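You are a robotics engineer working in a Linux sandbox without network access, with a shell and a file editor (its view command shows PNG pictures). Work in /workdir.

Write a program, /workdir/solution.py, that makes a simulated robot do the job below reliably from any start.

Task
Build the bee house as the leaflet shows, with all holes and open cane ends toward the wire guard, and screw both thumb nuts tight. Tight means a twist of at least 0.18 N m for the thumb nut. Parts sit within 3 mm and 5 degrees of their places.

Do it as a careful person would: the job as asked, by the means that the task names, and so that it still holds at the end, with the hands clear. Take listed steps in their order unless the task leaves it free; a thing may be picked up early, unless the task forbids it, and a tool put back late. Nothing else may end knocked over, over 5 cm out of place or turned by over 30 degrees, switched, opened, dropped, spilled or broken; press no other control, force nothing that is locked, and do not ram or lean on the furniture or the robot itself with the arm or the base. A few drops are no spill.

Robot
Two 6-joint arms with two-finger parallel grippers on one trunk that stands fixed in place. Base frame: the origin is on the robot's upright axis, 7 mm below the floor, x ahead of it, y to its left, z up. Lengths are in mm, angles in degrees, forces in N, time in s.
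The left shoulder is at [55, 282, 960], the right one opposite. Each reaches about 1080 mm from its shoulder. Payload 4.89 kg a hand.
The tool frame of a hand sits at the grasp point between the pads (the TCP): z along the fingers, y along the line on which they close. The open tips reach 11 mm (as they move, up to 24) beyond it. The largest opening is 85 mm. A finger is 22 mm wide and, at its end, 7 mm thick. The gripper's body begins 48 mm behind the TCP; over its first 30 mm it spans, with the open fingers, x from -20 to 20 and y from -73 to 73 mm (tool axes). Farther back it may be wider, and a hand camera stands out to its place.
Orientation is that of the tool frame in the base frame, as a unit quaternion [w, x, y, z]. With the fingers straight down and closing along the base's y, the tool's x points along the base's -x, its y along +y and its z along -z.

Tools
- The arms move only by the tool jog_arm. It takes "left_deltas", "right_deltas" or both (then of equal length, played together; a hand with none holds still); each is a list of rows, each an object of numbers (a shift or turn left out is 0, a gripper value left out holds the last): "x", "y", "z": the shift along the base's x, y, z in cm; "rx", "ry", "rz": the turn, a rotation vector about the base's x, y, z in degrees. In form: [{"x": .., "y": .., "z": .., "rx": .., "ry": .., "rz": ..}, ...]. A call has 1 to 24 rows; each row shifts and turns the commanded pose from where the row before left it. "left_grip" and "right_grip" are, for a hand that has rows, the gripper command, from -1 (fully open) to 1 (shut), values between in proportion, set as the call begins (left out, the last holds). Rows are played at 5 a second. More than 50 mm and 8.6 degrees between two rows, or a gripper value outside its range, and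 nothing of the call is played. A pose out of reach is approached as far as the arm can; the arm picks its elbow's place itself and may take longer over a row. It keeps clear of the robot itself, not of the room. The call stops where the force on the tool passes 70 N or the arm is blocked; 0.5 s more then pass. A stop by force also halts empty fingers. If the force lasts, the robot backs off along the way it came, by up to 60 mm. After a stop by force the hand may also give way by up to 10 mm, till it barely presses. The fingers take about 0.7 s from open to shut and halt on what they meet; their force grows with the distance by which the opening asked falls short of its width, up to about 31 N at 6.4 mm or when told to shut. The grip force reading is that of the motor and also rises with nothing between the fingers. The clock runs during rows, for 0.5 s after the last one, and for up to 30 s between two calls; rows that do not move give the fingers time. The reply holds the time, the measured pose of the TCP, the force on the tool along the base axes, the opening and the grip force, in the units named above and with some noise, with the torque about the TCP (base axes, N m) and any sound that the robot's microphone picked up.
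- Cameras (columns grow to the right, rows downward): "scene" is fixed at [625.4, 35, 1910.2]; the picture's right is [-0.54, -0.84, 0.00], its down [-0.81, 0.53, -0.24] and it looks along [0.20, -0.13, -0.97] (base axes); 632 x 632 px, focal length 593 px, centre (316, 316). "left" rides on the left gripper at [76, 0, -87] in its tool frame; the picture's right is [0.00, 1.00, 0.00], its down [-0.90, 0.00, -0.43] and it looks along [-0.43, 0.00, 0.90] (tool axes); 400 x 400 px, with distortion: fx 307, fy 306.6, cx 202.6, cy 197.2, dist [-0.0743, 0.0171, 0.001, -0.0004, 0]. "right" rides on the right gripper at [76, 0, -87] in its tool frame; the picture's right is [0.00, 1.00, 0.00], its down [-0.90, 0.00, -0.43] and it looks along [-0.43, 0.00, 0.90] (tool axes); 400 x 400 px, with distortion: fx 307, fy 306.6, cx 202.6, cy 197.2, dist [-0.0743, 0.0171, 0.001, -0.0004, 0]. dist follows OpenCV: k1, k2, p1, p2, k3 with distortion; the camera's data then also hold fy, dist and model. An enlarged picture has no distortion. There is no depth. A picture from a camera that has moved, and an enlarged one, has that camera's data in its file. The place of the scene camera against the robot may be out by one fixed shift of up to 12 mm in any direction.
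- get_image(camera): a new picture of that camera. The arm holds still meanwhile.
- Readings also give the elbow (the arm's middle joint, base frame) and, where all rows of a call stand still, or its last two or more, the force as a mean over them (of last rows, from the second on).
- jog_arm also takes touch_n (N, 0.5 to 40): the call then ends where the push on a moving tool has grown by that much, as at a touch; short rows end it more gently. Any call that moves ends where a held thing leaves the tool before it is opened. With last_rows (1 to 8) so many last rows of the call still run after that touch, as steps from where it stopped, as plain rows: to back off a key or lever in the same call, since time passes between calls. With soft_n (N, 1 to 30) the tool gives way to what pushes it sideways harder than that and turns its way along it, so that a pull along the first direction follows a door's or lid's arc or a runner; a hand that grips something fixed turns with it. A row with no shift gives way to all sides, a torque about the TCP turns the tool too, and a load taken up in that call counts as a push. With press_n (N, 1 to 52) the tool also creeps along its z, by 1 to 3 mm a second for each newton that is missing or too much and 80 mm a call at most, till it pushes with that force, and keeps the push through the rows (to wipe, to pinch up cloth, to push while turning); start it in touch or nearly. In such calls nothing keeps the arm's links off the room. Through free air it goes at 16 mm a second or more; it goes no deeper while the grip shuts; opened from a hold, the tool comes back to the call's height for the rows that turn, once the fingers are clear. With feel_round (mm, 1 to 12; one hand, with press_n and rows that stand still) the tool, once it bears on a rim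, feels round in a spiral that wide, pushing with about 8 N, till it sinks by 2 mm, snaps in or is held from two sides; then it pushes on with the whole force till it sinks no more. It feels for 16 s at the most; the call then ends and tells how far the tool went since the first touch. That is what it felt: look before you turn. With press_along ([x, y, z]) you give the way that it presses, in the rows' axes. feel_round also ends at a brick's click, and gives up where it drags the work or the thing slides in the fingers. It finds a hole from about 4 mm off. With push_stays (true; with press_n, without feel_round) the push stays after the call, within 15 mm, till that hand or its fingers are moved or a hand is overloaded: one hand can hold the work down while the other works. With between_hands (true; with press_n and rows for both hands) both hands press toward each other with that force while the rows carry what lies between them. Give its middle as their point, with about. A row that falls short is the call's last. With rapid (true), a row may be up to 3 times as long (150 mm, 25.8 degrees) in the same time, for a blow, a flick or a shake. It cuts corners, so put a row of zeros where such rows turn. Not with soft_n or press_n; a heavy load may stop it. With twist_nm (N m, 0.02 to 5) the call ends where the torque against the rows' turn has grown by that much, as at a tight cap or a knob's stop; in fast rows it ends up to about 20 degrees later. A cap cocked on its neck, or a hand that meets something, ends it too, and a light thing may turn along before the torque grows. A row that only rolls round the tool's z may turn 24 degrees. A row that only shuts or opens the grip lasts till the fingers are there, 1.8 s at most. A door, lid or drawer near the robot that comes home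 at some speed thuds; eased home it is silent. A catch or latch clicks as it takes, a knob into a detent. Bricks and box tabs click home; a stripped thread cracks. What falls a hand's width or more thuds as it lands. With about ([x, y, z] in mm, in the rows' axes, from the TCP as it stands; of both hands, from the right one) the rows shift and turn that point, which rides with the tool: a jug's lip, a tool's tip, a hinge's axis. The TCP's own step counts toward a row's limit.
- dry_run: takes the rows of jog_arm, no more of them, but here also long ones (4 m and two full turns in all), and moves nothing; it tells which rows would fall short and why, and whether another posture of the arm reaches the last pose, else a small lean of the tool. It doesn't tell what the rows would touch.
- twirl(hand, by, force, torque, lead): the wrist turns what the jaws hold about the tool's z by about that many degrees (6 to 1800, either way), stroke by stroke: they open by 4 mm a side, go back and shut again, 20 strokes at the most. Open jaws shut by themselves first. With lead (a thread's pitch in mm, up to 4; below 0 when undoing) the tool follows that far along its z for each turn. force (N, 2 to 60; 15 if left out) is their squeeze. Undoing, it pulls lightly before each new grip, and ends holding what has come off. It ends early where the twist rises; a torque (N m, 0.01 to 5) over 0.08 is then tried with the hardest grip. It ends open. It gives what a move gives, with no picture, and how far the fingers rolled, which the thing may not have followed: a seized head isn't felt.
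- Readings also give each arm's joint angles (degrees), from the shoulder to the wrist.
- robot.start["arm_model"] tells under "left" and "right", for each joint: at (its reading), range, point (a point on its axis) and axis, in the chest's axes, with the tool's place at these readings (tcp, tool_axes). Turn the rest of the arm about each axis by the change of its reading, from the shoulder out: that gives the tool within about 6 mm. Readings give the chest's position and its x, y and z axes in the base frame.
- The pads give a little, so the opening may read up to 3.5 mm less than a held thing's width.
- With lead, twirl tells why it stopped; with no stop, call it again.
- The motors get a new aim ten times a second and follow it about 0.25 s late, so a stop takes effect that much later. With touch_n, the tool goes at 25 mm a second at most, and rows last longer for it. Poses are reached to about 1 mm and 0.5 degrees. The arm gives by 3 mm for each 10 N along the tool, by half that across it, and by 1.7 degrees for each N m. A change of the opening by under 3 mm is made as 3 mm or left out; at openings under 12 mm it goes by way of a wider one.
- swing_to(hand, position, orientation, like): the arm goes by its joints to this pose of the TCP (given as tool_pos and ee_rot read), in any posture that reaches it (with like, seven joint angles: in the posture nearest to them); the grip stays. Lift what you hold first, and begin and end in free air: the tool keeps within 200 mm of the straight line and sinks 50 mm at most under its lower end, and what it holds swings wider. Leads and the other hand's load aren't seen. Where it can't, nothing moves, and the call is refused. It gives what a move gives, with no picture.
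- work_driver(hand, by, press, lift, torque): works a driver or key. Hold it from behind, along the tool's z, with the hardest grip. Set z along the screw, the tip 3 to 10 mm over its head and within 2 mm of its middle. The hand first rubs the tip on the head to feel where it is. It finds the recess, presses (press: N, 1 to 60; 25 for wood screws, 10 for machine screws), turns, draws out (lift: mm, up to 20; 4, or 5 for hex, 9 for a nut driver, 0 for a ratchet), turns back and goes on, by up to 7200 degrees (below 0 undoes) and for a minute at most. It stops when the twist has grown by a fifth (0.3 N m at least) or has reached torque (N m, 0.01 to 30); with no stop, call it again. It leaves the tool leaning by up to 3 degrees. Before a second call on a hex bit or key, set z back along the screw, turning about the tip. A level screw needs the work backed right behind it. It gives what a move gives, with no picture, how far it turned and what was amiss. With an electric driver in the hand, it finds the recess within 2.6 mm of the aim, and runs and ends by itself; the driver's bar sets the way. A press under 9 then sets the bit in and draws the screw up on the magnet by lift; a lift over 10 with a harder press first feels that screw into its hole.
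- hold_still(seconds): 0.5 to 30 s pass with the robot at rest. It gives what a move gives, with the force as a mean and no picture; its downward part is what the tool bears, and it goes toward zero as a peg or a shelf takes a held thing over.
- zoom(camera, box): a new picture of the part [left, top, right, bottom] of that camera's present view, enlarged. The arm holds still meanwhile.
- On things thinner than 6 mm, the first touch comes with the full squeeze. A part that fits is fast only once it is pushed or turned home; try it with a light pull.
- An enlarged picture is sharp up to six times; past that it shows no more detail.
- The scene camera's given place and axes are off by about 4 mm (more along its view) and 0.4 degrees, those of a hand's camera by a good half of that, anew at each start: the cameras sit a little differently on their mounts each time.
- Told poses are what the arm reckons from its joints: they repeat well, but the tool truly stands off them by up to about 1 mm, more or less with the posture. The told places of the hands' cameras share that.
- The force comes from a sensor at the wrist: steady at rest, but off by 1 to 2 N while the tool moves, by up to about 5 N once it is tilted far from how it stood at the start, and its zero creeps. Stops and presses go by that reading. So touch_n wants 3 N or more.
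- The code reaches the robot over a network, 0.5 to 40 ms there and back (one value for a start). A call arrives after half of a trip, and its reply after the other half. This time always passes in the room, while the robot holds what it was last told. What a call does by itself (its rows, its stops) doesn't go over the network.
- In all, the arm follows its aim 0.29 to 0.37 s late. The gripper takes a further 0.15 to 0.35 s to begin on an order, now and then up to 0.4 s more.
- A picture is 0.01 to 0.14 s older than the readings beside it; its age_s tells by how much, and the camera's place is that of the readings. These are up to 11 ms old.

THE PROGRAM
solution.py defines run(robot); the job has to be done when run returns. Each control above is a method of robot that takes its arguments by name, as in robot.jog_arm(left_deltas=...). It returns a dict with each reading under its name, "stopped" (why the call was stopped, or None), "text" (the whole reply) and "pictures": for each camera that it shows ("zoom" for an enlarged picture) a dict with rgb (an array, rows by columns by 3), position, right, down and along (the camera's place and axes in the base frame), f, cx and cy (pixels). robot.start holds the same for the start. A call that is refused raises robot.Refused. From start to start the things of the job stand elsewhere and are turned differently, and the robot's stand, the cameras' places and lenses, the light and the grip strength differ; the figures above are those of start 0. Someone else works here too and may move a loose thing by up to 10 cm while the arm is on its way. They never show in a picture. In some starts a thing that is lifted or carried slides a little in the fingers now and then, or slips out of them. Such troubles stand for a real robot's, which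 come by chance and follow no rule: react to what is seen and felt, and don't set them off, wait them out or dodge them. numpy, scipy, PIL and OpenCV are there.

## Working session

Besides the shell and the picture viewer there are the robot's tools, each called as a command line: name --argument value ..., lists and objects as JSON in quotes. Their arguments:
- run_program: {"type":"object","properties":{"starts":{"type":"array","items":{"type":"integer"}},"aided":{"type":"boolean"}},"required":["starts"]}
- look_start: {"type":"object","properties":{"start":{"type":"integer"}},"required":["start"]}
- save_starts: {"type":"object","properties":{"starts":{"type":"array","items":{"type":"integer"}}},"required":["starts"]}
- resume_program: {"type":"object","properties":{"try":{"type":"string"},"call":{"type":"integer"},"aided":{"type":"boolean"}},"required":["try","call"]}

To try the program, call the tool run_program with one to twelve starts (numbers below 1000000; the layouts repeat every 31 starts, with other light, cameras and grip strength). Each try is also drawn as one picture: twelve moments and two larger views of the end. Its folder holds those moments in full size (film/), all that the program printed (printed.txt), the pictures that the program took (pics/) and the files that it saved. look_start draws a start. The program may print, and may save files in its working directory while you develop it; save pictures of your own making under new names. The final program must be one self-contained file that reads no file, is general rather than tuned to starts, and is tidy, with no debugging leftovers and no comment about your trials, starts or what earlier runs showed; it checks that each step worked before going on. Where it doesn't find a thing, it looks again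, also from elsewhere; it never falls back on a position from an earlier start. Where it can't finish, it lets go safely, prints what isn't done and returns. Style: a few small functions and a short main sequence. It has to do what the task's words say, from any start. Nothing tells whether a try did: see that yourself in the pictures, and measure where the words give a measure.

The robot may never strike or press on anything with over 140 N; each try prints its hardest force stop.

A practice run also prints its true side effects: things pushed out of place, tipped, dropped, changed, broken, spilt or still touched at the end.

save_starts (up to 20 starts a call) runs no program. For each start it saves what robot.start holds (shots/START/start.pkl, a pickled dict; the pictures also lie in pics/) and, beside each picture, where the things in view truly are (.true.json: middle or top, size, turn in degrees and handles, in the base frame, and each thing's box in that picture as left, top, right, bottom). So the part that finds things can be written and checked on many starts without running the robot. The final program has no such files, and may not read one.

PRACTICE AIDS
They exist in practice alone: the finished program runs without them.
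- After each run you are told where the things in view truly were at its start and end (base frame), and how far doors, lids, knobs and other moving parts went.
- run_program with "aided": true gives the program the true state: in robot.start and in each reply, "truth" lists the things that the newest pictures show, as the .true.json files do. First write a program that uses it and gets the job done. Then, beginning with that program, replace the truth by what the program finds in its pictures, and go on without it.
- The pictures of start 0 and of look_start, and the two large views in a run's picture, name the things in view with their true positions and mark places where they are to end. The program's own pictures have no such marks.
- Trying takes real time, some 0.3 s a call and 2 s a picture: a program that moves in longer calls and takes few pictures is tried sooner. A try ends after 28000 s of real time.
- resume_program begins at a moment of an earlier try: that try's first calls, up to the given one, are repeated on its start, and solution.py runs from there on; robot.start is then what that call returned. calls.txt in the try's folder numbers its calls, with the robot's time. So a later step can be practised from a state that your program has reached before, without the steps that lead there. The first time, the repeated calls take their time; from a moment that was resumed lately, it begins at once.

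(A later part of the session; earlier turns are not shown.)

View /workdir/tmp/b.png

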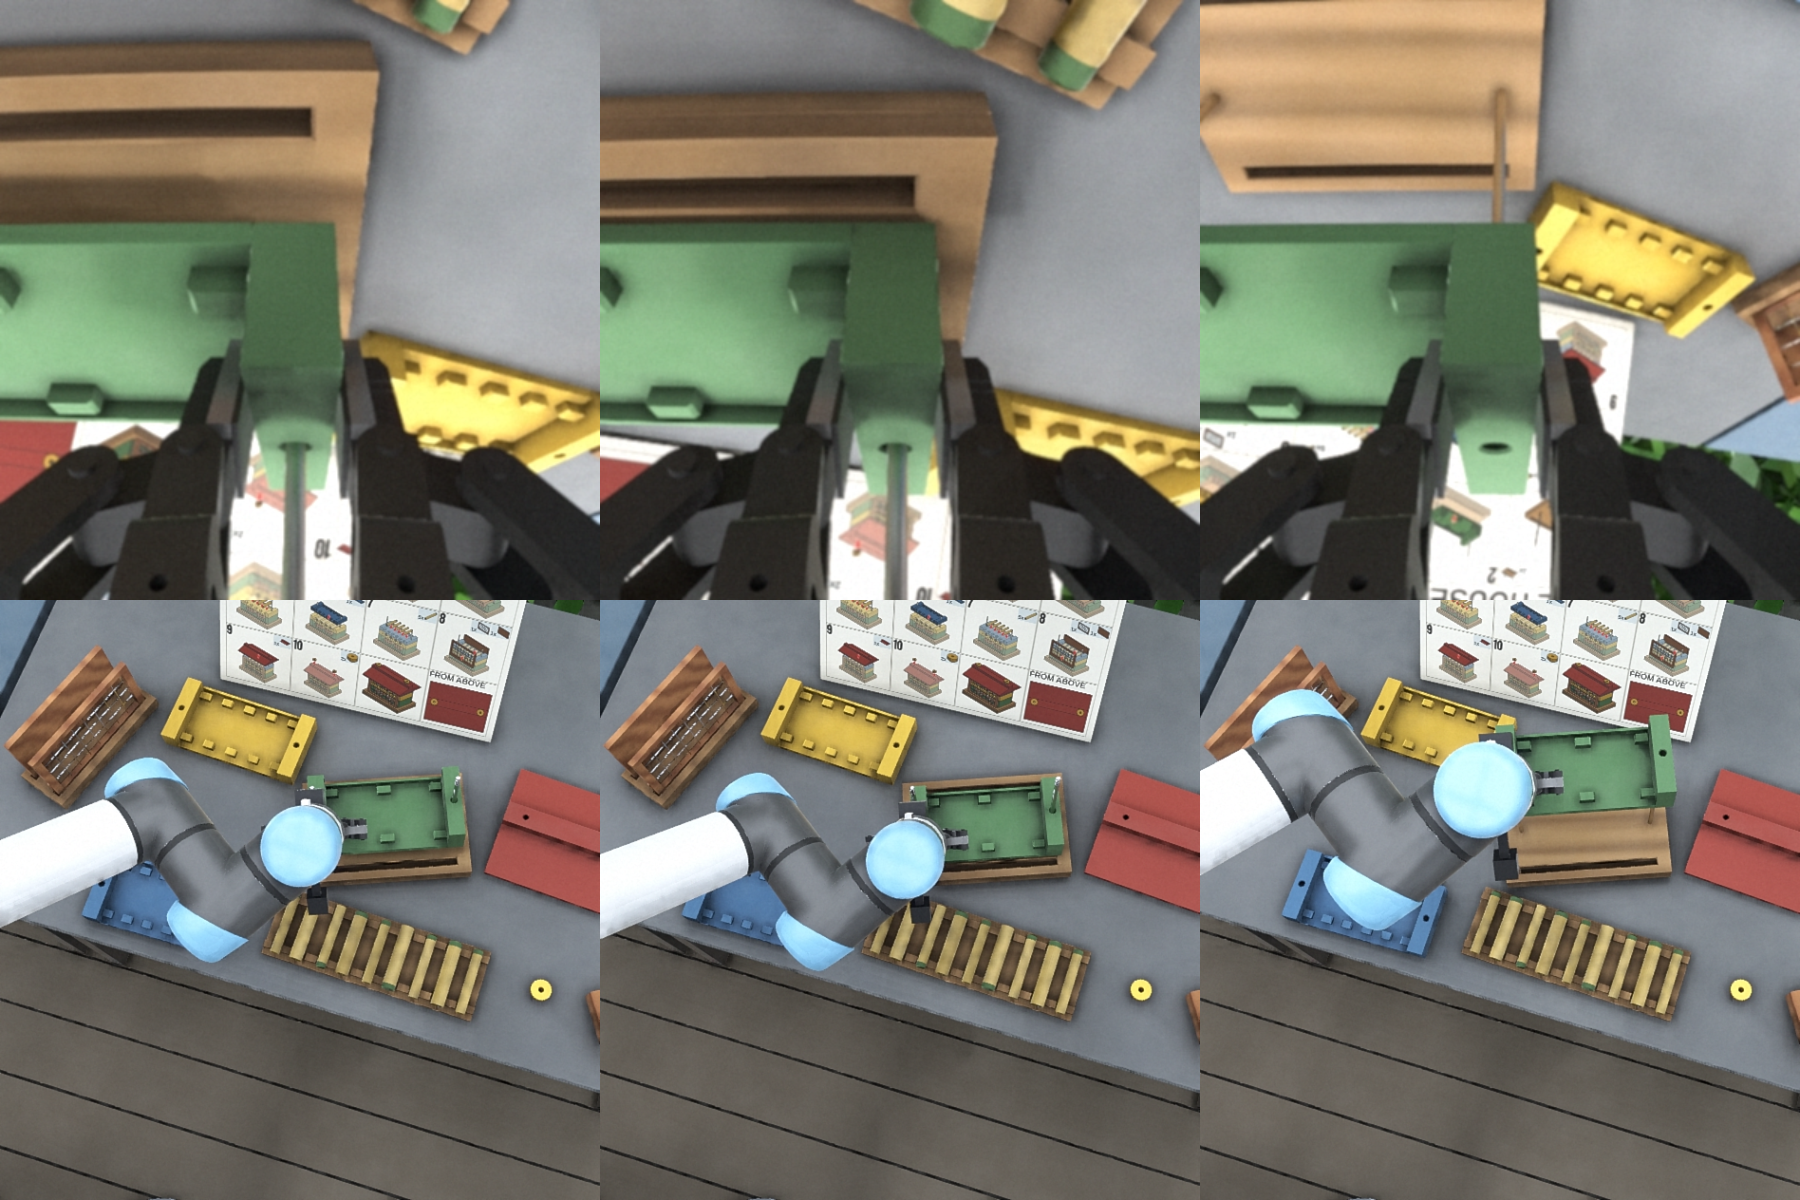

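View /workdir/tmp/a.png

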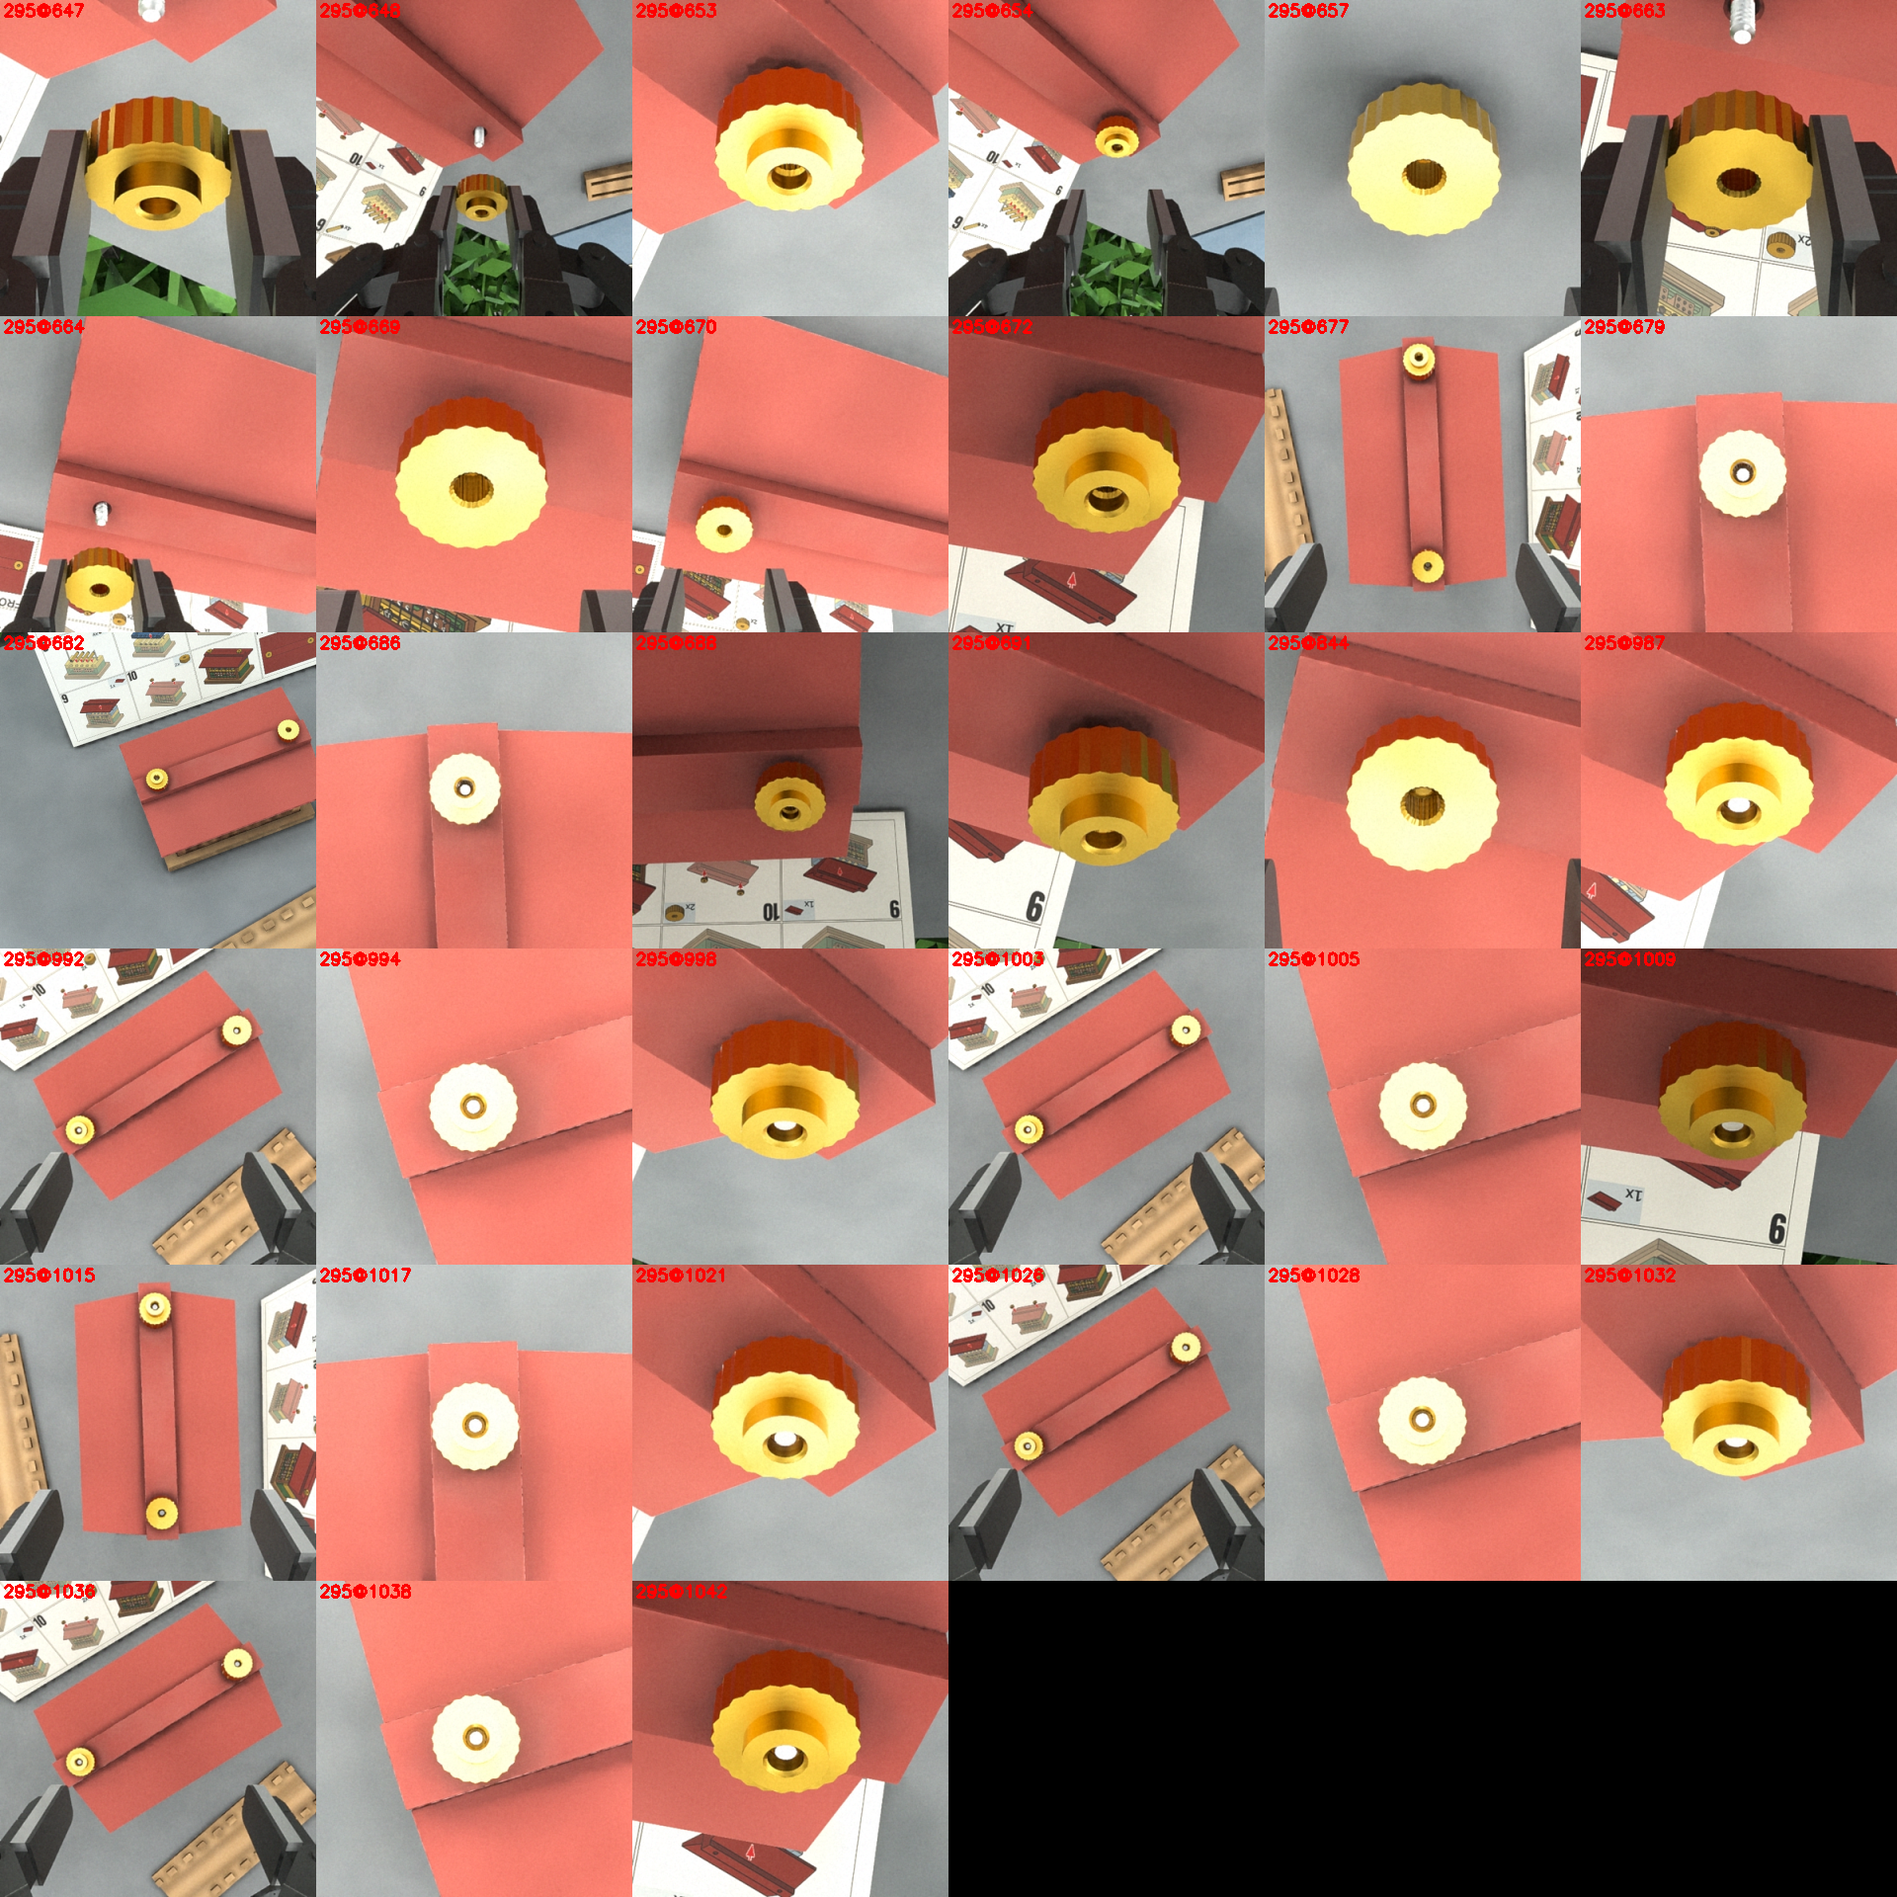

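```bash
cd /workdir; cat src/30_vision.py; grep -n "nut" src/20_kit.py
```

```text
# -------------------------------------------------------------------------------------- vision

ON_TABLE = np.array([8, 8, 0.01, 0.001, 0.001, 6])  # how far a fit is likely to shift and turn a thing
AT_ANY_HEIGHT = np.array([8, 8, 10, 0.001, 0.001, 6])
ANYHOW = np.array([8, 8, 8, 5, 5, 6])
COARSE, FINE, CLOSE = (5, 3, 2, 1.2), (3, 2.5, 1.5, 0.8, 0.6), (1.2, 0.8, 0.6, 0.5)  # how far fits look for edges
FOUND, SURE = 0.4, 0.6  # the least merit of a true match, and one that no false match reaches


def told_pose(picture):
    T = shift(*picture["position"])
    T[:3, :3] = Rotation.from_matrix(np.c_[picture["right"], picture["down"], picture["along"]]).as_matrix()
    return T


class Camera:
    """A camera, fixed or on an arm.  T is how it truly sits against its told place."""

    def __init__(self, robot, name, arm=None):
        self.robot, self.name, self.arm, self.T = robot, name, arm, np.eye(4)
        self.lens, self.cast = robot.start["pictures"][name], None
        self.fixing = inv(self.carrier()) @ told_pose(self.lens)

    def carrier(self):
        return self.arm.T if self.arm else np.eye(4)

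    def balanced(self, image):
        """The image as a multiple of the grey that the table showed in the first one."""
        if self.cast is None:
            colours = image[::4, ::4].reshape(-1, 3)
            greys = colours[(colours.min(1) > 0.72 * colours.max(1)) & (colours.max(1) < 235)]
            self.cast = np.median(greys[greys[:, 2] >= np.percentile(greys[:, 2], 65)], axis=0)
        return image / self.cast

    def picture(self, points=None, margin=0.0):
        """An enlarged picture of the points with a margin, or of the whole view."""
        size = len(self.lens["rgb"])
        low, high = np.zeros(2), np.full(2, size)
        if points is not None:
            q = placed(inv(self.carrier() @ self.fixing @ self.T), points)
            depth = np.maximum(q[:, 2:], 10)
            rays = np.clip([(q[:, :2] + s * margin) / depth for s in SIDES], -1, 1).reshape(-1, 2)
            rays *= 1 + self.lens.get("dist", [0])[0] * (rays ** 2).sum(1, keepdims=True)
            pixels = np.clip(rays * self.lens["f"] + [self.lens["cx"], self.lens["cy"]], 0, size)
            low, high = pixels.min(0), pixels.max(0)
        half = max(size / 12, *(high - low) / 2)
        middle = np.clip((low + high) / 2, half, size - half)
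        return self.robot.zoom(camera=self.name, box=np.r_[middle - half, middle + half].tolist())["pictures"]["zoom"]


class View:
    """One picture, with its camera and the things that may hide each other in it."""

    def __init__(self, picture, camera, things):
        self.camera, self.things, self.f, self.told = camera, things, picture["f"], told_pose(picture)
        self.centre = np.array([picture["cx"], picture["cy"]]) - 0.5
        self.image = cv2.GaussianBlur(picture["rgb"].astype("f4"), (0, 0), 0.8)
        self.size = np.array(self.image.shape[1::-1])
        hue, saturation, value = cv2.split(cv2.cvtColor(camera.balanced(self.image), cv2.COLOR_RGB2HSV))
        masks = {colour: ((hue - h0) % 360 <= h1 - h0) & (saturation >= s0) & (saturation <= s1)
                 & (value >= v0) & (value <= v1) for colour, (h0, h1, s0, s1, v0, v1) in COLOURS.items()}
        self.masks = np.array([np.any([masks[look] for look in [c, *SHEENS.get(c, [])]], axis=0) for c in COLOURS])
        self.known = np.zeros(self.image.shape[:2], "u1")
        self.gaps = self.edge_distances()

    def ignore(self, things):
        """Let the edges of these things no longer count as a sign of anything else."""
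        for thing in things:
            for edge in placed_edges(thing.T, Sight(self, thing).edges):
                ends, scale = self.pixels(edge[:3] + np.outer(SIDES, edge[3:]))
                cv2.polylines(self.known, [ends.round().astype("i4")], False, 1, max(2, round(2.5 / scale[0])))
        self.gaps = self.edge_distances()

    def edge_distances(self):
        """For each of 12 directions, how far each pixel is from an edge that runs that way."""
        dx, dy = cv2.Sobel(self.image, -1, 1, 0), cv2.Sobel(self.image, -1, 0, 1)
        across = np.degrees(np.arctan2(2 * (dx * dy).sum(2), (dx * dx - dy * dy).sum(2))) / 2
        edge = cv2.Canny(self.image.astype("u1"), 22, 45, L2gradient=True) > 255 * self.known
        away = [~(edge & (abs((across - way) % 180 - 90) < 20)) for way in range(0, 180, 15)]
        return np.array([cv2.distanceTransform(a.astype("u1"), cv2.DIST_L2, 3) for a in away])

    @property
    def T(self):
        return self.told @ self.camera.T

    def pixels(self, points):
        """The pixels of points, and the size of a pixel at each."""
        q = placed(inv(self.T), points)
        scale = np.maximum(q[..., 2], 1) / self.f
        return q[..., :2] / scale[..., None] + self.centre, scale

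    def ways(self, edges):
        return unit(self.pixels(edges[:, :3] + 0.1 * edges[:, 3:])[0] - self.pixels(edges[:, :3])[0])

    def inside(self, pixels, border=4):
        return ((pixels >= border) & (pixels < self.size - 1 - border)).all(-1)

    def read(self, maps, layers, points, outside):
        pixels = self.pixels(points)[0]
        u, v = np.moveaxis(np.clip(pixels + 0.5, 0, self.size - 1).astype(int), -1, 0)
        return np.where(self.inside(pixels, 0), maps[layers, v, u], outside)

    def shows(self, points, thing, own_margin=None):
        shown = self.inside(self.pixels(points)[0])
        for other in self.things:
            if other is not thing:
                shown[shown] = ~hidden_by(other, points[shown], self.T[:3, 3], -1 if other.kind == "robot" else 0.3)
        if own_margin is not None:
            shown[shown] = ~hidden_by(thing, points[shown], self.T[:3, 3], own_margin)
        return shown


def hidden_by(thing, points, eye, margin):
    rays = unit(points - eye)
    hidden = norm(np.cross(rays, thing.middle - eye), axis=1) < thing.shape.radius + 3
    if hidden.any():
        back = inv(thing.T)
        hidden[hidden] = thing.shape.hides(placed(back, points[hidden]), placed(back, eye), margin)
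    return hidden


def placed_edges(T, edges):
    return np.c_[placed(T, edges[:, :3]), edges[:, 3:] @ T[:3, :3].T]


class Sight:
    """The edges of one thing in one view, and where the picture has them."""

    def __init__(self, view, thing):
        self.view, self.thing = view, thing
        edges = thing.shape.outline(placed(inv(thing.T), view.T[:3, 3]))
        self.edges = edges[view.shows(placed(thing.T, edges[:, :3]), thing)]
        self.trust = np.where(self.edges[:, 2] < thing.shape.low[2] + 0.1, 0.3, 1.0)

    def match(self, reach):
        """Look across each edge for the nearest strong change of colour, about reach mm far."""
        edges = placed_edges(self.thing.T, self.edges)
        pixels, scale = self.view.pixels(edges[:, :3])
        way = self.view.ways(edges)
        self.normal, self.width = way[:, ::-1] * [1, -1], max(1.5, reach / np.median(scale))
        steps = np.arange(-2 * self.width - 1, 2 * self.width + 1.1, 0.5)
        line = pixels[:, None] + self.normal[:, None] * steps[:, None]
        colour = np.mean([cv2.remap(self.view.image, (line + k * way[:, None]).astype("f4"), None, cv2.INTER_CUBIC,
                                    borderMode=cv2.BORDER_REPLICATE) for k in (-1.2, 0, 1.2)], axis=0)
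        slope = norm(colour[:, 2:] - colour[:, :-2], axis=2)
        before, here, after = slope[:, :-2], slope[:, 1:-1], slope[:, 2:]
        merit = ((here > before) & (here >= after) & (here > 5)) * here * np.exp(-0.5 * (steps[2:-2] / self.width) ** 2)
        best = np.arange(len(edges)), merit.argmax(1)
        fine = 0.25 * (before - after)[best] / np.minimum((before - 2 * here + after)[best], -1e-6)
        self.found = merit[best] > 0
        self.target = pixels + self.normal * (self.found * (steps[2:-2][best[1]] + fine))[:, None]

    def misses(self):
        """How many pixels each edge point is off, and how that grows as the point shifts."""
        points = placed(self.thing.T, self.edges[:, :3])
        pixels, scale = self.view.pixels(points)
        depth = -((pixels - self.view.centre) * self.normal).sum(1) / self.view.f
        growth = np.c_[self.normal, depth] / scale[:, None] @ self.view.T[:3, :3].T
        return ((pixels - self.target) * self.normal).sum(1), points, growth, scale

    def hits(self):
        """For each edge point, whether the picture has an edge there."""
        self.match(0.8)
        miss, points, _, scale = self.misses()
        known = self.view.read(self.view.known[None], 0, points, 0)
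        return self.found & (abs(miss) < np.maximum(1.0, 0.6 / scale)) & (known == 0)


def sights_of(pairs):
    return [sight for sight in (Sight(*pair) for pair in pairs) if len(sight.edges) > 5]


def merit_of(views, things):
    """From 0 to 1: how well the things' edges and colours match the views."""
    hits, tints = [hit for sight in sights_of(product(views, things)) for hit in sight.hits()], []
    for view, thing in product(views, things):
        points = placed(thing.T, thing.spots)
        shown = view.shows(points, thing, -0.5)
        tints += list(view.read(view.masks, thing.colours[shown], points[shown], 0))
    return sum(hits) / (len(hits) + 8) * (sum(tints) + 0.5) / (len(tints) + 1)


def fit(pairs, freedoms, reaches=FINE):
    """Move things and camera mounts till the edges of the (view, thing) pairs match the pictures.

    A freedom is (bodies that move as one, the frame they move in, the likely size of the move)."""
    sights = sights_of(pairs)
    stiffness = np.concatenate([spread for _, _, spread in freedoms]) ** -2.0
    total = np.zeros(len(stiffness))
    for reach, softness in product(reaches, (0.9, 0.5, 0.35)):
        H, b = np.diag(stiffness), stiffness * total
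        for sight in sights:
            if softness == 0.9:
                sight.match(reach)
            miss, points, growth, scale = sight.misses()
            J = np.hstack([((sight.thing in bodies) - (sight.view.camera in bodies))
                           * levers(sight.view.T if frame is None else frame, points, growth)
                           for bodies, frame, _ in freedoms])
            doubt = (1 + (miss / (softness * sight.width)) ** 2) ** 2 * (1 + (0.4 / scale) ** 2)
            weight = sight.found * sight.trust / doubt
            H, b = H + J.T @ (J * weight[:, None]), b + J.T @ (weight * miss)
        change = -np.linalg.solve(H, b)
        total += change
        for (bodies, frame, _), step in zip(freedoms, change.reshape(-1, 6)):
            move = shift(*step[:3]) @ turn(*step[3:])
            for body in bodies:
                body.T = body.T @ move if frame is None else frame @ move @ inv(frame) @ body.T


def levers(frame, points, growth):
    return np.c_[growth @ frame[:3, :3], np.radians(np.cross(points - frame[:3, 3], growth) @ frame[:3, :3])]


def features(things, T, eye):
    """Some edge points and coloured spots that the eye would see with the first thing at T."""
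    move = T @ inv(things[0].T)
    eye = placed(inv(move), eye)
    edges = np.vstack([placed_edges(t.T, t.shape.contours(placed(inv(t.T), eye))) for t in things])
    edges = edges[::1 + len(edges) // 260]
    points = np.vstack([edges[:, :3]] + [placed(t.T, t.spots) for t in things])
    shown = ~np.any([hidden_by(t, points, eye, -0.5) for t in things], axis=0)
    lines, dots = shown[:len(edges)], shown[len(edges):]
    colours = np.concatenate([t.colours for t in things])
    return placed_edges(move, edges[lines]), placed(move, points[len(edges):][dots]), colours[dots]


def edge_score(view, edges, shifts, slack):
    """For each shift, how well the edges lie within slack of like edges in the picture."""
    there = placed_edges(shift(*shifts.mean(0)), edges)
    ways = np.round(bearing(view.ways(there).T) / 15).astype(int) % 12
    gaps = view.read(view.gaps, ways, edges[:, :3] + shifts[:, None], 999) * view.pixels(there[:, :3])[1]
    return np.maximum(0, 1 - gaps / slack).sum(1) / (len(edges) + 1)


def guesses(views, things, poses, shifts, slack):
    """Score the things at each pose and shift by colours and edges; the best shift of each pose."""
    found = []
    for T in poses:
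        seen = [(view, *features(things, T, view.T[:3, 3] - shifts.mean(0))) for view in views]
        tints = np.hstack([view.read(view.masks, colours, dots + shifts[:, None], 0.5)
                           for view, _, dots, colours in seen])
        tint = tints.sum(1) / max(1, tints.shape[1])
        likely = np.flatnonzero(tint > max(0.5, tint.max() - 0.25))
        if len(likely):
            by_edges = sum(edge_score(view, edges, shifts[likely], slack) for view, edges, _, _ in seen)
            score = tint[likely] ** 2 * by_edges
            found.append((score.max(), shift(*shifts[likely[score.argmax()]]) @ T))
    return found


def keep_best(things, found):
    """Leave the things at the best of some (merit, pose) and return that merit."""
    merit, T = max(found, key=lambda guess: guess[0], default=(0.0, things[0].T))
    put(things, T)
    return merit


def refined(views, things, T, spread, reaches=FINE):
    """Fit the things, beginning at the pose T.  Returns (merit, pose)."""
    put(things, T)
    fit(product(views, things), [(things, shift(*things[0].middle) @ turn(z=bearing(T[:3, 0])), spread)], reaches)
    return merit_of(views, things), things[0].T


def best_guess(views, things, found, spread=ON_TABLE, reaches=COARSE):
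    """Fit the best few guesses, leave the things at the best of those and return its merit."""
    chosen, corners = [], things[0].shape.corners
    for _, T in sorted(found, key=lambda guess: -guess[0]):
        if len(chosen) < 4 and all(abs(placed(T - other, corners)).max() > 10 for other in chosen):
            chosen.append(T)
    return keep_best(things, [refined(views, things, T, spread, reaches) for T in chosen])


def grid(xs, ys, zs=(0.0,)):
    return np.stack(np.meshgrid(xs, ys, zs), -1).reshape(-1, 3).astype(float)


def likely_places(view, thing, rest, table, stacked):
    """Where the thing's colour shows over the bare table or, if stacked, on top of other things."""
    step = 3 if thing.kind in ("nut", "cane") else 5
    heights = table + np.arange(0, 170 if stacked else 1, 2 * step)
    places = grid(np.arange(400, 1300, step), np.arange(-830, 830, step), heights)
    tops = places + UP * np.median(placed(rest, thing.spots)[:, 2])
    main = np.flatnonzero(np.bincount(thing.colours) > len(thing.colours) / 4)
    mask = cv2.dilate(view.masks[main].any(0).astype("u1"), np.ones((5, 5)))
    likely = view.read(mask[None], 0, tops, 0) > 0
    places, tops = places[likely], tops[likely]
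    gaps = np.full(len(places), 99.0)
    for other in view.things:
        near = norm(places - other.middle, axis=1) < other.shape.radius + 50
        if other.name not in ("robot", "leaflet"):
            gaps[near] = np.minimum(gaps[near], other.shape.distance(placed(inv(other.T), places[near])))
    likely = (places[:, 2] == table) | (gaps < 0.3 * thing.shape.radius) if stacked else gaps > 5
    likely[likely] = view.shows(tops[likely], thing)
    return places[likely]


def search_table(view, things, rest, table, stacked=False):
    """Search all of the table that the view shows, away from the things that are known already."""
    first = things[0]
    span = 180 if first.kind in ("roof", "floor", "tray", "holder") else 360
    if first.kind == "nut" and abs(rest[2, 2]) > 0.5:
        span = 1
    poses = [turn(z=yaw - 90) @ rest for yaw in range(0, span, 4)]
    put(things, NOWHERE)
    places = likely_places(view, first, rest, table, stacked)
    cells = np.unique(places // [200, 200, 9999], axis=0, return_inverse=True)[1].ravel()
    groups = [places[cells == cell] for cell in set(cells) if (cells == cell).sum() > 6]
    found = [guess for group in groups for guess in guesses([view], things, poses, group, 8)]
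    return best_guess([view], things, found, ANYHOW if stacked else ON_TABLE)


def search_near(views, things, spread=ON_TABLE):
    """Search level, within 35 mm of where the things are thought to be."""
    poses = [moved(things[0].T, np.r_[0, 0, 0, 0, 0, yaw]) for yaw in np.arange(-6, 7, 2)]
    offsets = np.linspace(-35, 35, 29)
    return best_guess(views, things, guesses(views, things, poses, grid(offsets, offsets), 6), spread)


def search_freely(views, things):
    """Search at any height and tilt, by ever smaller random steps."""
    thing, start, random = things[0], things[0].T, np.random.default_rng(0)
    middle, angles = shift(*thing.shape.middle), {"cane": [22, 0, 14], "nut": [25, 25, 0]}.get(thing.kind, [18, 18, 18])
    for size in (1, 1, 0.7, 0.5, 0.35, 0.25, 0.15):
        turns = np.vstack([0 * UP, random.uniform(-size, size, (30, 3)) * angles])
        poses = [thing.T @ middle @ turn(*t) @ inv(middle) for t in turns]
        found = guesses(views, things, poses, random.uniform(-size, size, (1500, 3)) * 25, 1 + 8 * size)
        keep_best(things, found)
    merit = best_guess(views, things, found, ANYHOW)
    return keep_best(things, [(merit, thing.T), refined(views, things, start, ANYHOW, COARSE)])
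123:def make_nut():
128:    return Thing("thumb nut", "nut", shape, coloured, twins, [FLIPPED], [TIPPED, FLIPPED])
160:    seats += [(make_nut(), shift(s * ROD_X, 0, height + ROOF_TOP)) for s in SIDES]
```

```bash
cd /workdir; python dev/fp.py 4 450 048:295=617:647; cat src/55_survey.py; sed -n 1,30p src/20_kit.py; sed -n 120,130p src/20_kit.py; grep -n "class Thing" -A28 src/10_geometry.py; cat dev/lib.py | head -60
```

```text
# -------------------------------------------------------------------------------------- survey

LARGE = ("tray", "panel", "roof")


def overviews(bench, place=None):
    """More and more pictures of the table: round a place, of all of it, then from the hands."""
    for points in [None] if place is None else [np.array([place, [*place[:2], bench.table]]), None]:
        bench.park()
        yield bench.look(bench.scene, points, 190)
    posts = grid((540, 740), range(-600, 601, 240), [bench.table + 350])
    for post in posts if place is None else posts[np.argsort(norm(posts + [130, 0, 0] - place, axis=1))]:
        arm = min(bench.arms, key=lambda arm: norm(post - arm.shoulder))
        bench.park(arm)
        bench.travel(arm, arm.drawn_in(shift(*post) @ DOWN), 85)
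        yield bench.look(arm.camera)


def either_way(bench, views, things, spread):
    """Search for the things as they stand and as their double; keep the better and return its merit."""
    def rated(merit):
        return merit * (spread is not ANYHOW or bench.supports(first)), first.T

    first, found = things[0], []
    for T in first.T @ first.doubles:
        put(things, T)
        found.append(rated(search_freely(views, things) if spread is ANYHOW else search_near(views, things, spread)))
    found += [rated(refined(views, things, T @ double, spread)[0]) for _, T in found for double in first.doubles[1:]]
    note('either', np.array([m for m, _ in found]))
    return keep_best(things, found)


def inspect(bench, thing, arms, spread=ON_TABLE, least=FOUND):
    """Measure a roughly known thing from near by.  Returns the views, or none if it isn't there."""
    def showing_an_end(sight):
        return -3 * sight[2] - weight * abs(abs(sight @ depth) - slant)

    def from_another_side(sight):
        return -12 * abs(sight @ unit(thing.middle - views[0].T[:3, 3]) - 0.75)

    lot, depth = bench.lot(thing), thing.T[:3, 1]
    slant, margin = 0.6 if thing.kind == "block" else 0.4, 50 if spread is ANYHOW else 35
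    weight = 8 * (1 - abs(depth[2])) * (thing.kind in ("tray", "block", "cane", "panel") or thing is bench.stand)
    try:
        views = [bench.view_from_hand(lot, arms, showing_an_end, margin)]
        if spread is ANYHOW:
            views.append(bench.view_from_hand(lot, [views[0].camera.arm], from_another_side, margin))
    except Trouble:
        return []
    for view in views:
        view.ignore([other for other in bench.obstacles(*lot) if spread is ANYHOW or other.name == thing.name])
    merit = either_way(bench, views, lot, spread)
    note('inspect', thing.name, views[0].camera.name, round(merit, 2), step_between(shift(z=bench.table), thing.T), bench.supports(thing))
    return views if merit > least else []


def sightings(bench, thing, view, last):
    """The poses in which the view may show the thing, the likeliest first."""
    def search(rests, stacked):
        return [(search_table(view, lot, facing @ rest, bench.table, stacked) - 0.05 * stacked, thing.T)
                for rest in rests]

    lot, facing = bench.lot(thing), turn(z=bearing(last[:3, 0]))
    view.ignore(bench.obstacles(*lot))
    found = search(thing.rests, False)
    if thing in bench.parts:
        found += search(thing.rests, True)
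        found += [refined([view], lot, last, ANYHOW, COARSE),
                  refined([view], lot, bench.floor.T @ thing.seat, ON_TABLE, COARSE)]
    if thing.kind in LARGE and max(merit for merit, _ in found) < FOUND:
        found += search([thing.grounded(lean @ thing.rests[-1]) for lean in LEANS], True)
    note('FIND', thing.name, view.camera.name, *[f"{m:.2f} {step_between(shift(z=bench.table), T).round().astype(int)}" for m, T in sorted(found, key=lambda g: -g[0])[:4]])
    return [T for merit, T in sorted(found, key=lambda guess: -guess[0])[:3] if merit > FOUND / 2]


def find(bench, thing):
    """Find a thing that is not where it should be, however it lies."""
    while corners_of([thing])[:, 2].min() > bench.table and not bench.supports(thing):  # it has fallen
        put(bench.lot(thing), shift(z=-2) @ thing.T)
    lot, last = bench.lot(thing), thing.T
    spread = ANYHOW if thing in bench.parts else ON_TABLE
    for count, view in enumerate(overviews(bench, thing.middle if thing.middle[2] > bench.table else None)):
        for T in sightings(bench, thing, view, last):
            put(lot, T)
            if inspect(bench, thing, bench.arms, spread, max(FOUND, SURE - 0.06 * count)):
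                return
        put(lot, NOWHERE)
    put(lot, last)
    raise Trouble(f"the {thing.name} can't be found")


def locate(bench, thing):
    """Measure a thing anew, wherever it is.  A view counts only if it was aimed at where the thing turns out to be."""
    before, least = thing.T, SURE if thing in bench.parts else FOUND
    for _ in range(2):
        aim = thing.middle
        if not (bench.supports(thing) and inspect(bench, thing, bench.arms, least=least)):
            break
        if norm(thing.middle - aim) < 20:
            return
    put(bench.lot(thing), before)
    find(bench, thing)


def find_table_edge(bench):
    """Find the line in front of all the things at which the table's colour ends.  Returns a pose under it."""
    def colours(points):
        pixels = view.pixels(points * [1, 1, 0] + bench.table * UP)[0].astype("f4")
        return np.log(10 + cv2.remap(view.image, pixels, None, cv2.INTER_LINEAR, borderMode=cv2.BORDER_REPLICATE))

    view, ways = next(overviews(bench)), [turn(z=yaw) for yaw in np.arange(-22, 22, 0.25)]
    lines = np.array([way @ shift((bench.area.corners @ way[:3, 0]).min() - gap)
                      for way in ways for gap in range(-5, 145)])
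    points = lines[:, None, :3, 3] + np.arange(-400, 401, 20)[:, None] * lines[:, None, :3, 1]
    outside, inside = (colours(points + 3 * side * lines[:, None, :3, 0]) for side in SIDES)
    grey = np.median(colours(bench.area.wire[None]), axis=1)
    merits = np.median(norm(outside - inside, axis=2) - 1.5 * norm(inside - grey, axis=2), axis=1)
    note('edge', merits.max(), step_between(np.eye(4), lines[merits.argmax()]), merits.argmax() % 150, merits.reshape(-1, 150).max(0)[abs(np.arange(150) - merits.argmax() % 150) > 9].max())
    if merits.max() < 0.15:
        raise Trouble("the table's edge can't be found")
    return lines[merits.argmax()]


def in_rack(cane, nest):
    return shift(RACK_PITCH * nest, 0, 6 + cane.shape.high[2])


def fill_holders(bench):
    """Assume canes in the rack and panels in the stand, to search for each lot as a whole."""
    for cane, nest in zip(bench.of_kind("cane"), (-3, -1, 1, 3, -4, -2, 0, 2, 4)):
        cane.holder, cane.T = bench.rack, in_rack(cane, nest)
    for panel, side in zip(bench.of_kind("panel"), SIDES):
        panel.holder, panel.T = bench.stand, shift(0, 22 * side, 6)


def sort_canes(bench, views):
    """Find in which nest of the rack each cane lies, and which way round.  Returns those not there."""
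    def best_of(poses):
        return best_guess(views, [cane], guesses(views, [cane], poses, shifts, 1.5), ON_TABLE / 4, FINE)

    nests, canes = set(range(-4, 5)), bench.of_kind("cane")
    shifts = grid(range(-4, 5), range(-10, 11)) @ bench.rack.T[:3, :3].T
    for cane in canes:
        cane.T = NOWHERE
    for cane in canes:
        best_of([bench.rack.T @ in_rack(cane, nest) @ way for nest in nests for way in cane.doubles])
        merit = best_of(cane.T @ cane.doubles)
        note(cane.name, round(merit, 2), step_between(np.eye(4), inv(bench.rack.T) @ cane.T))
        if merit > FOUND:
            nests.discard(round((inv(bench.rack.T) @ cane.T)[0, 3] / RACK_PITCH))
        else:
            cane.holder, cane.T = None, NOWHERE
    refined(views, [bench.rack], bench.rack.T, ON_TABLE, COARSE)
    return [cane for cane in canes if not cane.holder]


def calibrate_on_pads(arm):
    """Find where the hand's camera sits from how it sees its own finger pads."""
    pairs, shifts = [], grid(*[range(-10, 11)] * 3)
    for width in (20, 50, 85):
        arm.grip(width)
        pads = body(pad_shape(arm.width), arm.T)
        pairs.append((View(arm.camera.picture(corners_of([pads]), 9), arm.camera, []), pads))
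    score = sum(edge_score(view, placed_edges(pads.T, Sight(view, pads).edges), shifts, 1.5) for view, pads in pairs)
    arm.camera.T = arm.camera.T @ shift(*-shifts[score.argmax()] @ pairs[0][0].T[:3, :3])
    fit(pairs, [([arm.camera], None, np.repeat([1, 0.1], 3))], (0.7, 0.5, 0.4))
    return pairs


def calibrate_hand(bench, arm):
    """Find how the hand's camera is mounted.  Returns the table's height as this hand sees it."""
    for thing in sorted(bench.of_kind("tray", "roof", "floor"), key=lambda thing: norm(thing.middle - arm.shoulder)):
        bench.view_from_hand([thing], [arm], lambda sight: 0, 60)
        pairs = calibrate_on_pads(arm)
        if views := inspect(bench, thing, [arm], AT_ANY_HEIGHT):
            for side in SIDES:
                views.append(bench.view_from_hand([thing], [arm], lambda sight: 3 * min(0.5, side * sight[1]), 12))
            freedoms = [([arm.camera], None, np.repeat([1, 0.3], 3)), ([thing], shift(*thing.middle), AT_ANY_HEIGHT)]
            fit(pairs + [(view, thing) for view in views], freedoms, CLOSE)
            note('mount', arm.name, step_between(np.eye(4), arm.camera.T), [round(merit_of([view], [thing]), 2) for view in views], thing.T[2, 3])
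            if all(Sight(view, thing).hits().mean() > 0.65 for view in views):
                return thing.T[2, 3]
    raise Trouble(f"the {arm.name} hand's camera could not be calibrated")


def calibrate_scene(bench):
    """Find how the scene camera is mounted from the things that the hands have measured."""
    view, things, true = next(overviews(bench)), bench.of_kind("floor", "roof", "tray", "block"), bench.floor.T
    search_near([view], things, np.repeat([10, 0.5], 3))
    bench.scene.T = inv(view.told) @ true @ inv(bench.floor.T) @ view.T
    put(things, true)
    fit(product([view], things), [([bench.scene], None, np.repeat([10, 0.5], 3))], COARSE)
    search_near([view], [bench.leaflet])
    note('scene', step_between(np.eye(4), bench.scene.T), merit_of([view], things))


def spot_all(bench, things):
    """Find roughly where the things stand, from as many overviews as that takes."""
    missing = list(things)
    for view in overviews(bench):
        for thing in list(missing):
            merit = search_table(view, bench.lot(thing), thing.rests[0], bench.table)
            note('coarse', view.camera.name, thing.name, round(merit, 2))
            if merit > FOUND:
                view.ignore(bench.lot(thing))
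                missing.remove(thing)
            else:
                put(bench.lot(thing), NOWHERE)
        if not missing:
            return
    raise Trouble(f"the {missing[0].name} can't be found")


def survey(bench):
    """Draw the arms back, find everything from above and measure it from the hands."""
    for arm in bench.arms:
        over_home = shift(z=max(0, arm.T[2, 3] - arm.home[2, 3])) @ arm.home
        arm.move(line(arm.aim, over_home) + line(over_home, arm.home))
    fill_holders(bench)
    things = [*bench.of_kind("roof", "floor"), bench.rack, *bench.of_kind("tray"), bench.stand,
              *bench.of_kind("block", "nut")]
    spot_all(bench, [bench.leaflet, *things])
    bench.table = np.mean([calibrate_hand(bench, arm) for arm in bench.arms])
    for thing in (bench.leaflet, *things):
        put(bench.lot(thing), shift(z=bench.table - thing.T[2, 3]) @ thing.T)
    seen = {thing: inspect(bench, thing, bench.arms) for thing in sorted(things, key=lambda thing: thing.T[1, 3])}
    lost = [thing for thing in things if not seen[thing]]
    for thing in lost:
        put(bench.lot(thing), NOWHERE)
    for thing in lost:
        find(bench, thing)
    calibrate_scene(bench)
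    for cane in sort_canes(bench, seen[bench.rack] or inspect(bench, bench.rack, bench.arms)):
        find(bench, cane)
    bench.mark_area()


# ------------------------------------------------------------------------------------- the kit
# A part's frame is that of the finished house: x along the ridge, y toward the back panel, z up.
# Its origin is in the middle of the underside; that of a cane is in the middle of its axis.

ROD_X, ROD_TOP = 91.0, 177.6
FLOOR_TOP, SLOT_Y, SLOT_BOTTOM = 24.0, 58.0, 12.0
ROOF_TOP, NUT_TOP, PANEL_END, PANEL_TOP, RACK_PITCH = 42.0, 15.3, 95.0, 110.4, 33.0
UPRIGHT, TURNED, FLIPPED, TIPPED = np.eye(4), turn(z=180), turn(y=180), turn(x=90)
LEANS = [turn(*side * angle * axis) for side, angle, axis in product(SIDES, (36, 54, 72), np.eye(3)[:2])]
NOWHERE = np.eye(4)  # the pose of what has not been found: under the robot, in nothing's way
COLOURS = {  # the ranges of hue, of saturation and of brightness against the table's
    "red": (-12, 14, 0.33, 1, 0.3, 9), "wood": (14, 44, 0.22, 0.72, 0.36, 9), "yellow": (37, 66, 0.28, 1, 0.3, 9),
    "brass": (35, 82, 0.2, 1, 0.3, 9), "cane": (31, 64, 0.15, 0.68, 0.3, 9), "green": (58, 160, 0.13, 1, 0.2, 9),
    "blue": (192, 228, 0.26, 1, 0.3, 9), "paper": (0, 360, 0, 0.19, 1.12, 9), "cream": (37, 66, 0.1, 1, 1.12, 9),
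    "dark": (0, 360, 0, 1, 0, 0.42), "amber": (14, 37, 0.72, 1, 0.5, 9)}
SHEENS = {"brass": ["paper", "amber"], "yellow": ["cream"]}  # what a shiny colour may also look like


def spots(colour, xs, ys, zs):
    return [(colour, point) for point in product(xs, ys, zs)]


class Thing:
    """A shape with spots of known colour on it, and its pose T.

    twins are the turns that leave it the same, doubles those that leave it nearly so,
    and rests are the poses in which it can lie on a table."""

    return Thing("roof", "roof", shape, coloured, [TURNED])


def make_nut():
    shape = Shape(cylinders=[((0, 0, 5.3), (0, 0, NUT_TOP), 13.85), ((0, 0, 0), (0, 0, 5.3), 7.5)],
                  marks=[ring((0, 0, z), 4.0) for z in (0, NUT_TOP)])
    coloured = [("brass", point) for z in (5.3, NUT_TOP) for point in ring((0, 0, z), 10, 2, 8)]
    twins = [turn(z=yaw) for yaw in range(30, 360, 30)]
    return Thing("thumb nut", "nut", shape, coloured, twins, [FLIPPED], [TIPPED, FLIPPED])


import sys,glob,pickle,time; sys.path.insert(0,'/workdir/dev')
exec(compile(''.join(open(f).read() for f in sorted(glob.glob('/workdir/src/*.py'))),'/workdir/tmp/all.py','exec'))
open('/workdir/tmp/all.py','w').write(''.join(open(f).read() for f in sorted(glob.glob('/workdir/src/*.py'))))
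from tr import truth; from mont import load
from show import grid as tiles, last
np.set_printoptions(suppress=True,precision=2,linewidth=200)
def overlay(view,things,size=800):
    k=size/view.size[0]; im=cv2.resize(view.image,(size,size),interpolation=cv2.INTER_CUBIC).clip(0,255).astype('u1')
    for t in things:
        if t.T is None: continue
        s=Sight(view,t)
        if len(s.edges)<3: continue
        s.match(.8)
        for q,h in zip(view.pixels(placed(t.T,s.edges[:,:3]))[0],s.hits()): cv2.circle(im,tuple((((q+.5)*k-.5)*16).astype(int)),20,(0,255,255) if h else (255,0,255),-1,cv2.LINE_AA,4)
    return im
def note(*a): print(*a)
def rundir(tag):
    if tag=='-': return last()
    return sorted(glob.glob(f'/workdir/runs/{tag}'.replace(':','_start')) or glob.glob(f'/workdir/runs/{tag}_*') or glob.glob(f'/workdir/runs/*_{tag}'))[-1]
def records(tag):
    out=[]
    with open(rundir(tag)+'/rec.pkl','rb') as f:
        while True:
            try: out.append(pickle.load(f))
            except EOFError: return out
def decoded(r): return dict(r,pictures={c:dict(p,rgb=cv2.imdecode(p['rgb'],1)) for c,p in r['pictures'].items()})
class End(BaseException): pass
class Replay:
    class Refused(Exception): pass
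    def __init__(s,tag,stop=None):
        s.L=records(tag); s.start=decoded(s.L[0][2]); s.i=0; s.stop=stop or len(s.L)-1
    def __getattr__(s,n):
        def call(**k):
            if s.i>=s.stop: raise End
            s.i+=1
            if s.L[s.i][0]!=n: print('diverged at',s.i,n,s.L[s.i][0]); raise End
            return decoded(s.L[s.i][2])
        return call
def all_views(tag,only=None):
    r=Replay(tag); b=Bench(r); out=[]; TR=[]
    for i,(n,k,rep) in enumerate(r.L):
        for x in rep.get('truth') or []:
            if not any(y['name']==x['name'] and y['centre']==x['centre'] for y in TR): TR.append(x)
        if 'left_tool_pos' in rep:
            for a in b.arms: a.read(rep)
        if n=='zoom' and (only is None or i in only):
            cam={'scene':b.scene,'left':b.arms[0].camera,'right':b.arms[1].camera}[k['camera']]
            v=View(decoded(rep)['pictures']['zoom'],cam,b.things+[x for a in b.arms for x in a.bodies()]); v.i=i
            if cam.arm: v.tool,v.w=cam.arm.T,cam.arm.width
            out.append(v)
    return b,out,TR
def vec(T): return np.r_[T[:3,3],turn_of(T)]
def layout(s):
    class R: start=load(s)
    b=Bench(R); TR=truth(s); used=[]
    for t in b.things: t.T=None
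    for t in b.things:
        for x in TR:
            if t.name.split()[-1] in x['name'] and abs(x['size'][2]-(t.shape.high-t.shape.low)[2])<1.6 and x not in used:
                used.append(x); t.T=shift(*x['centre'])@turn(z=x['yaw'])@shift(*-t.shape.middle); break
```

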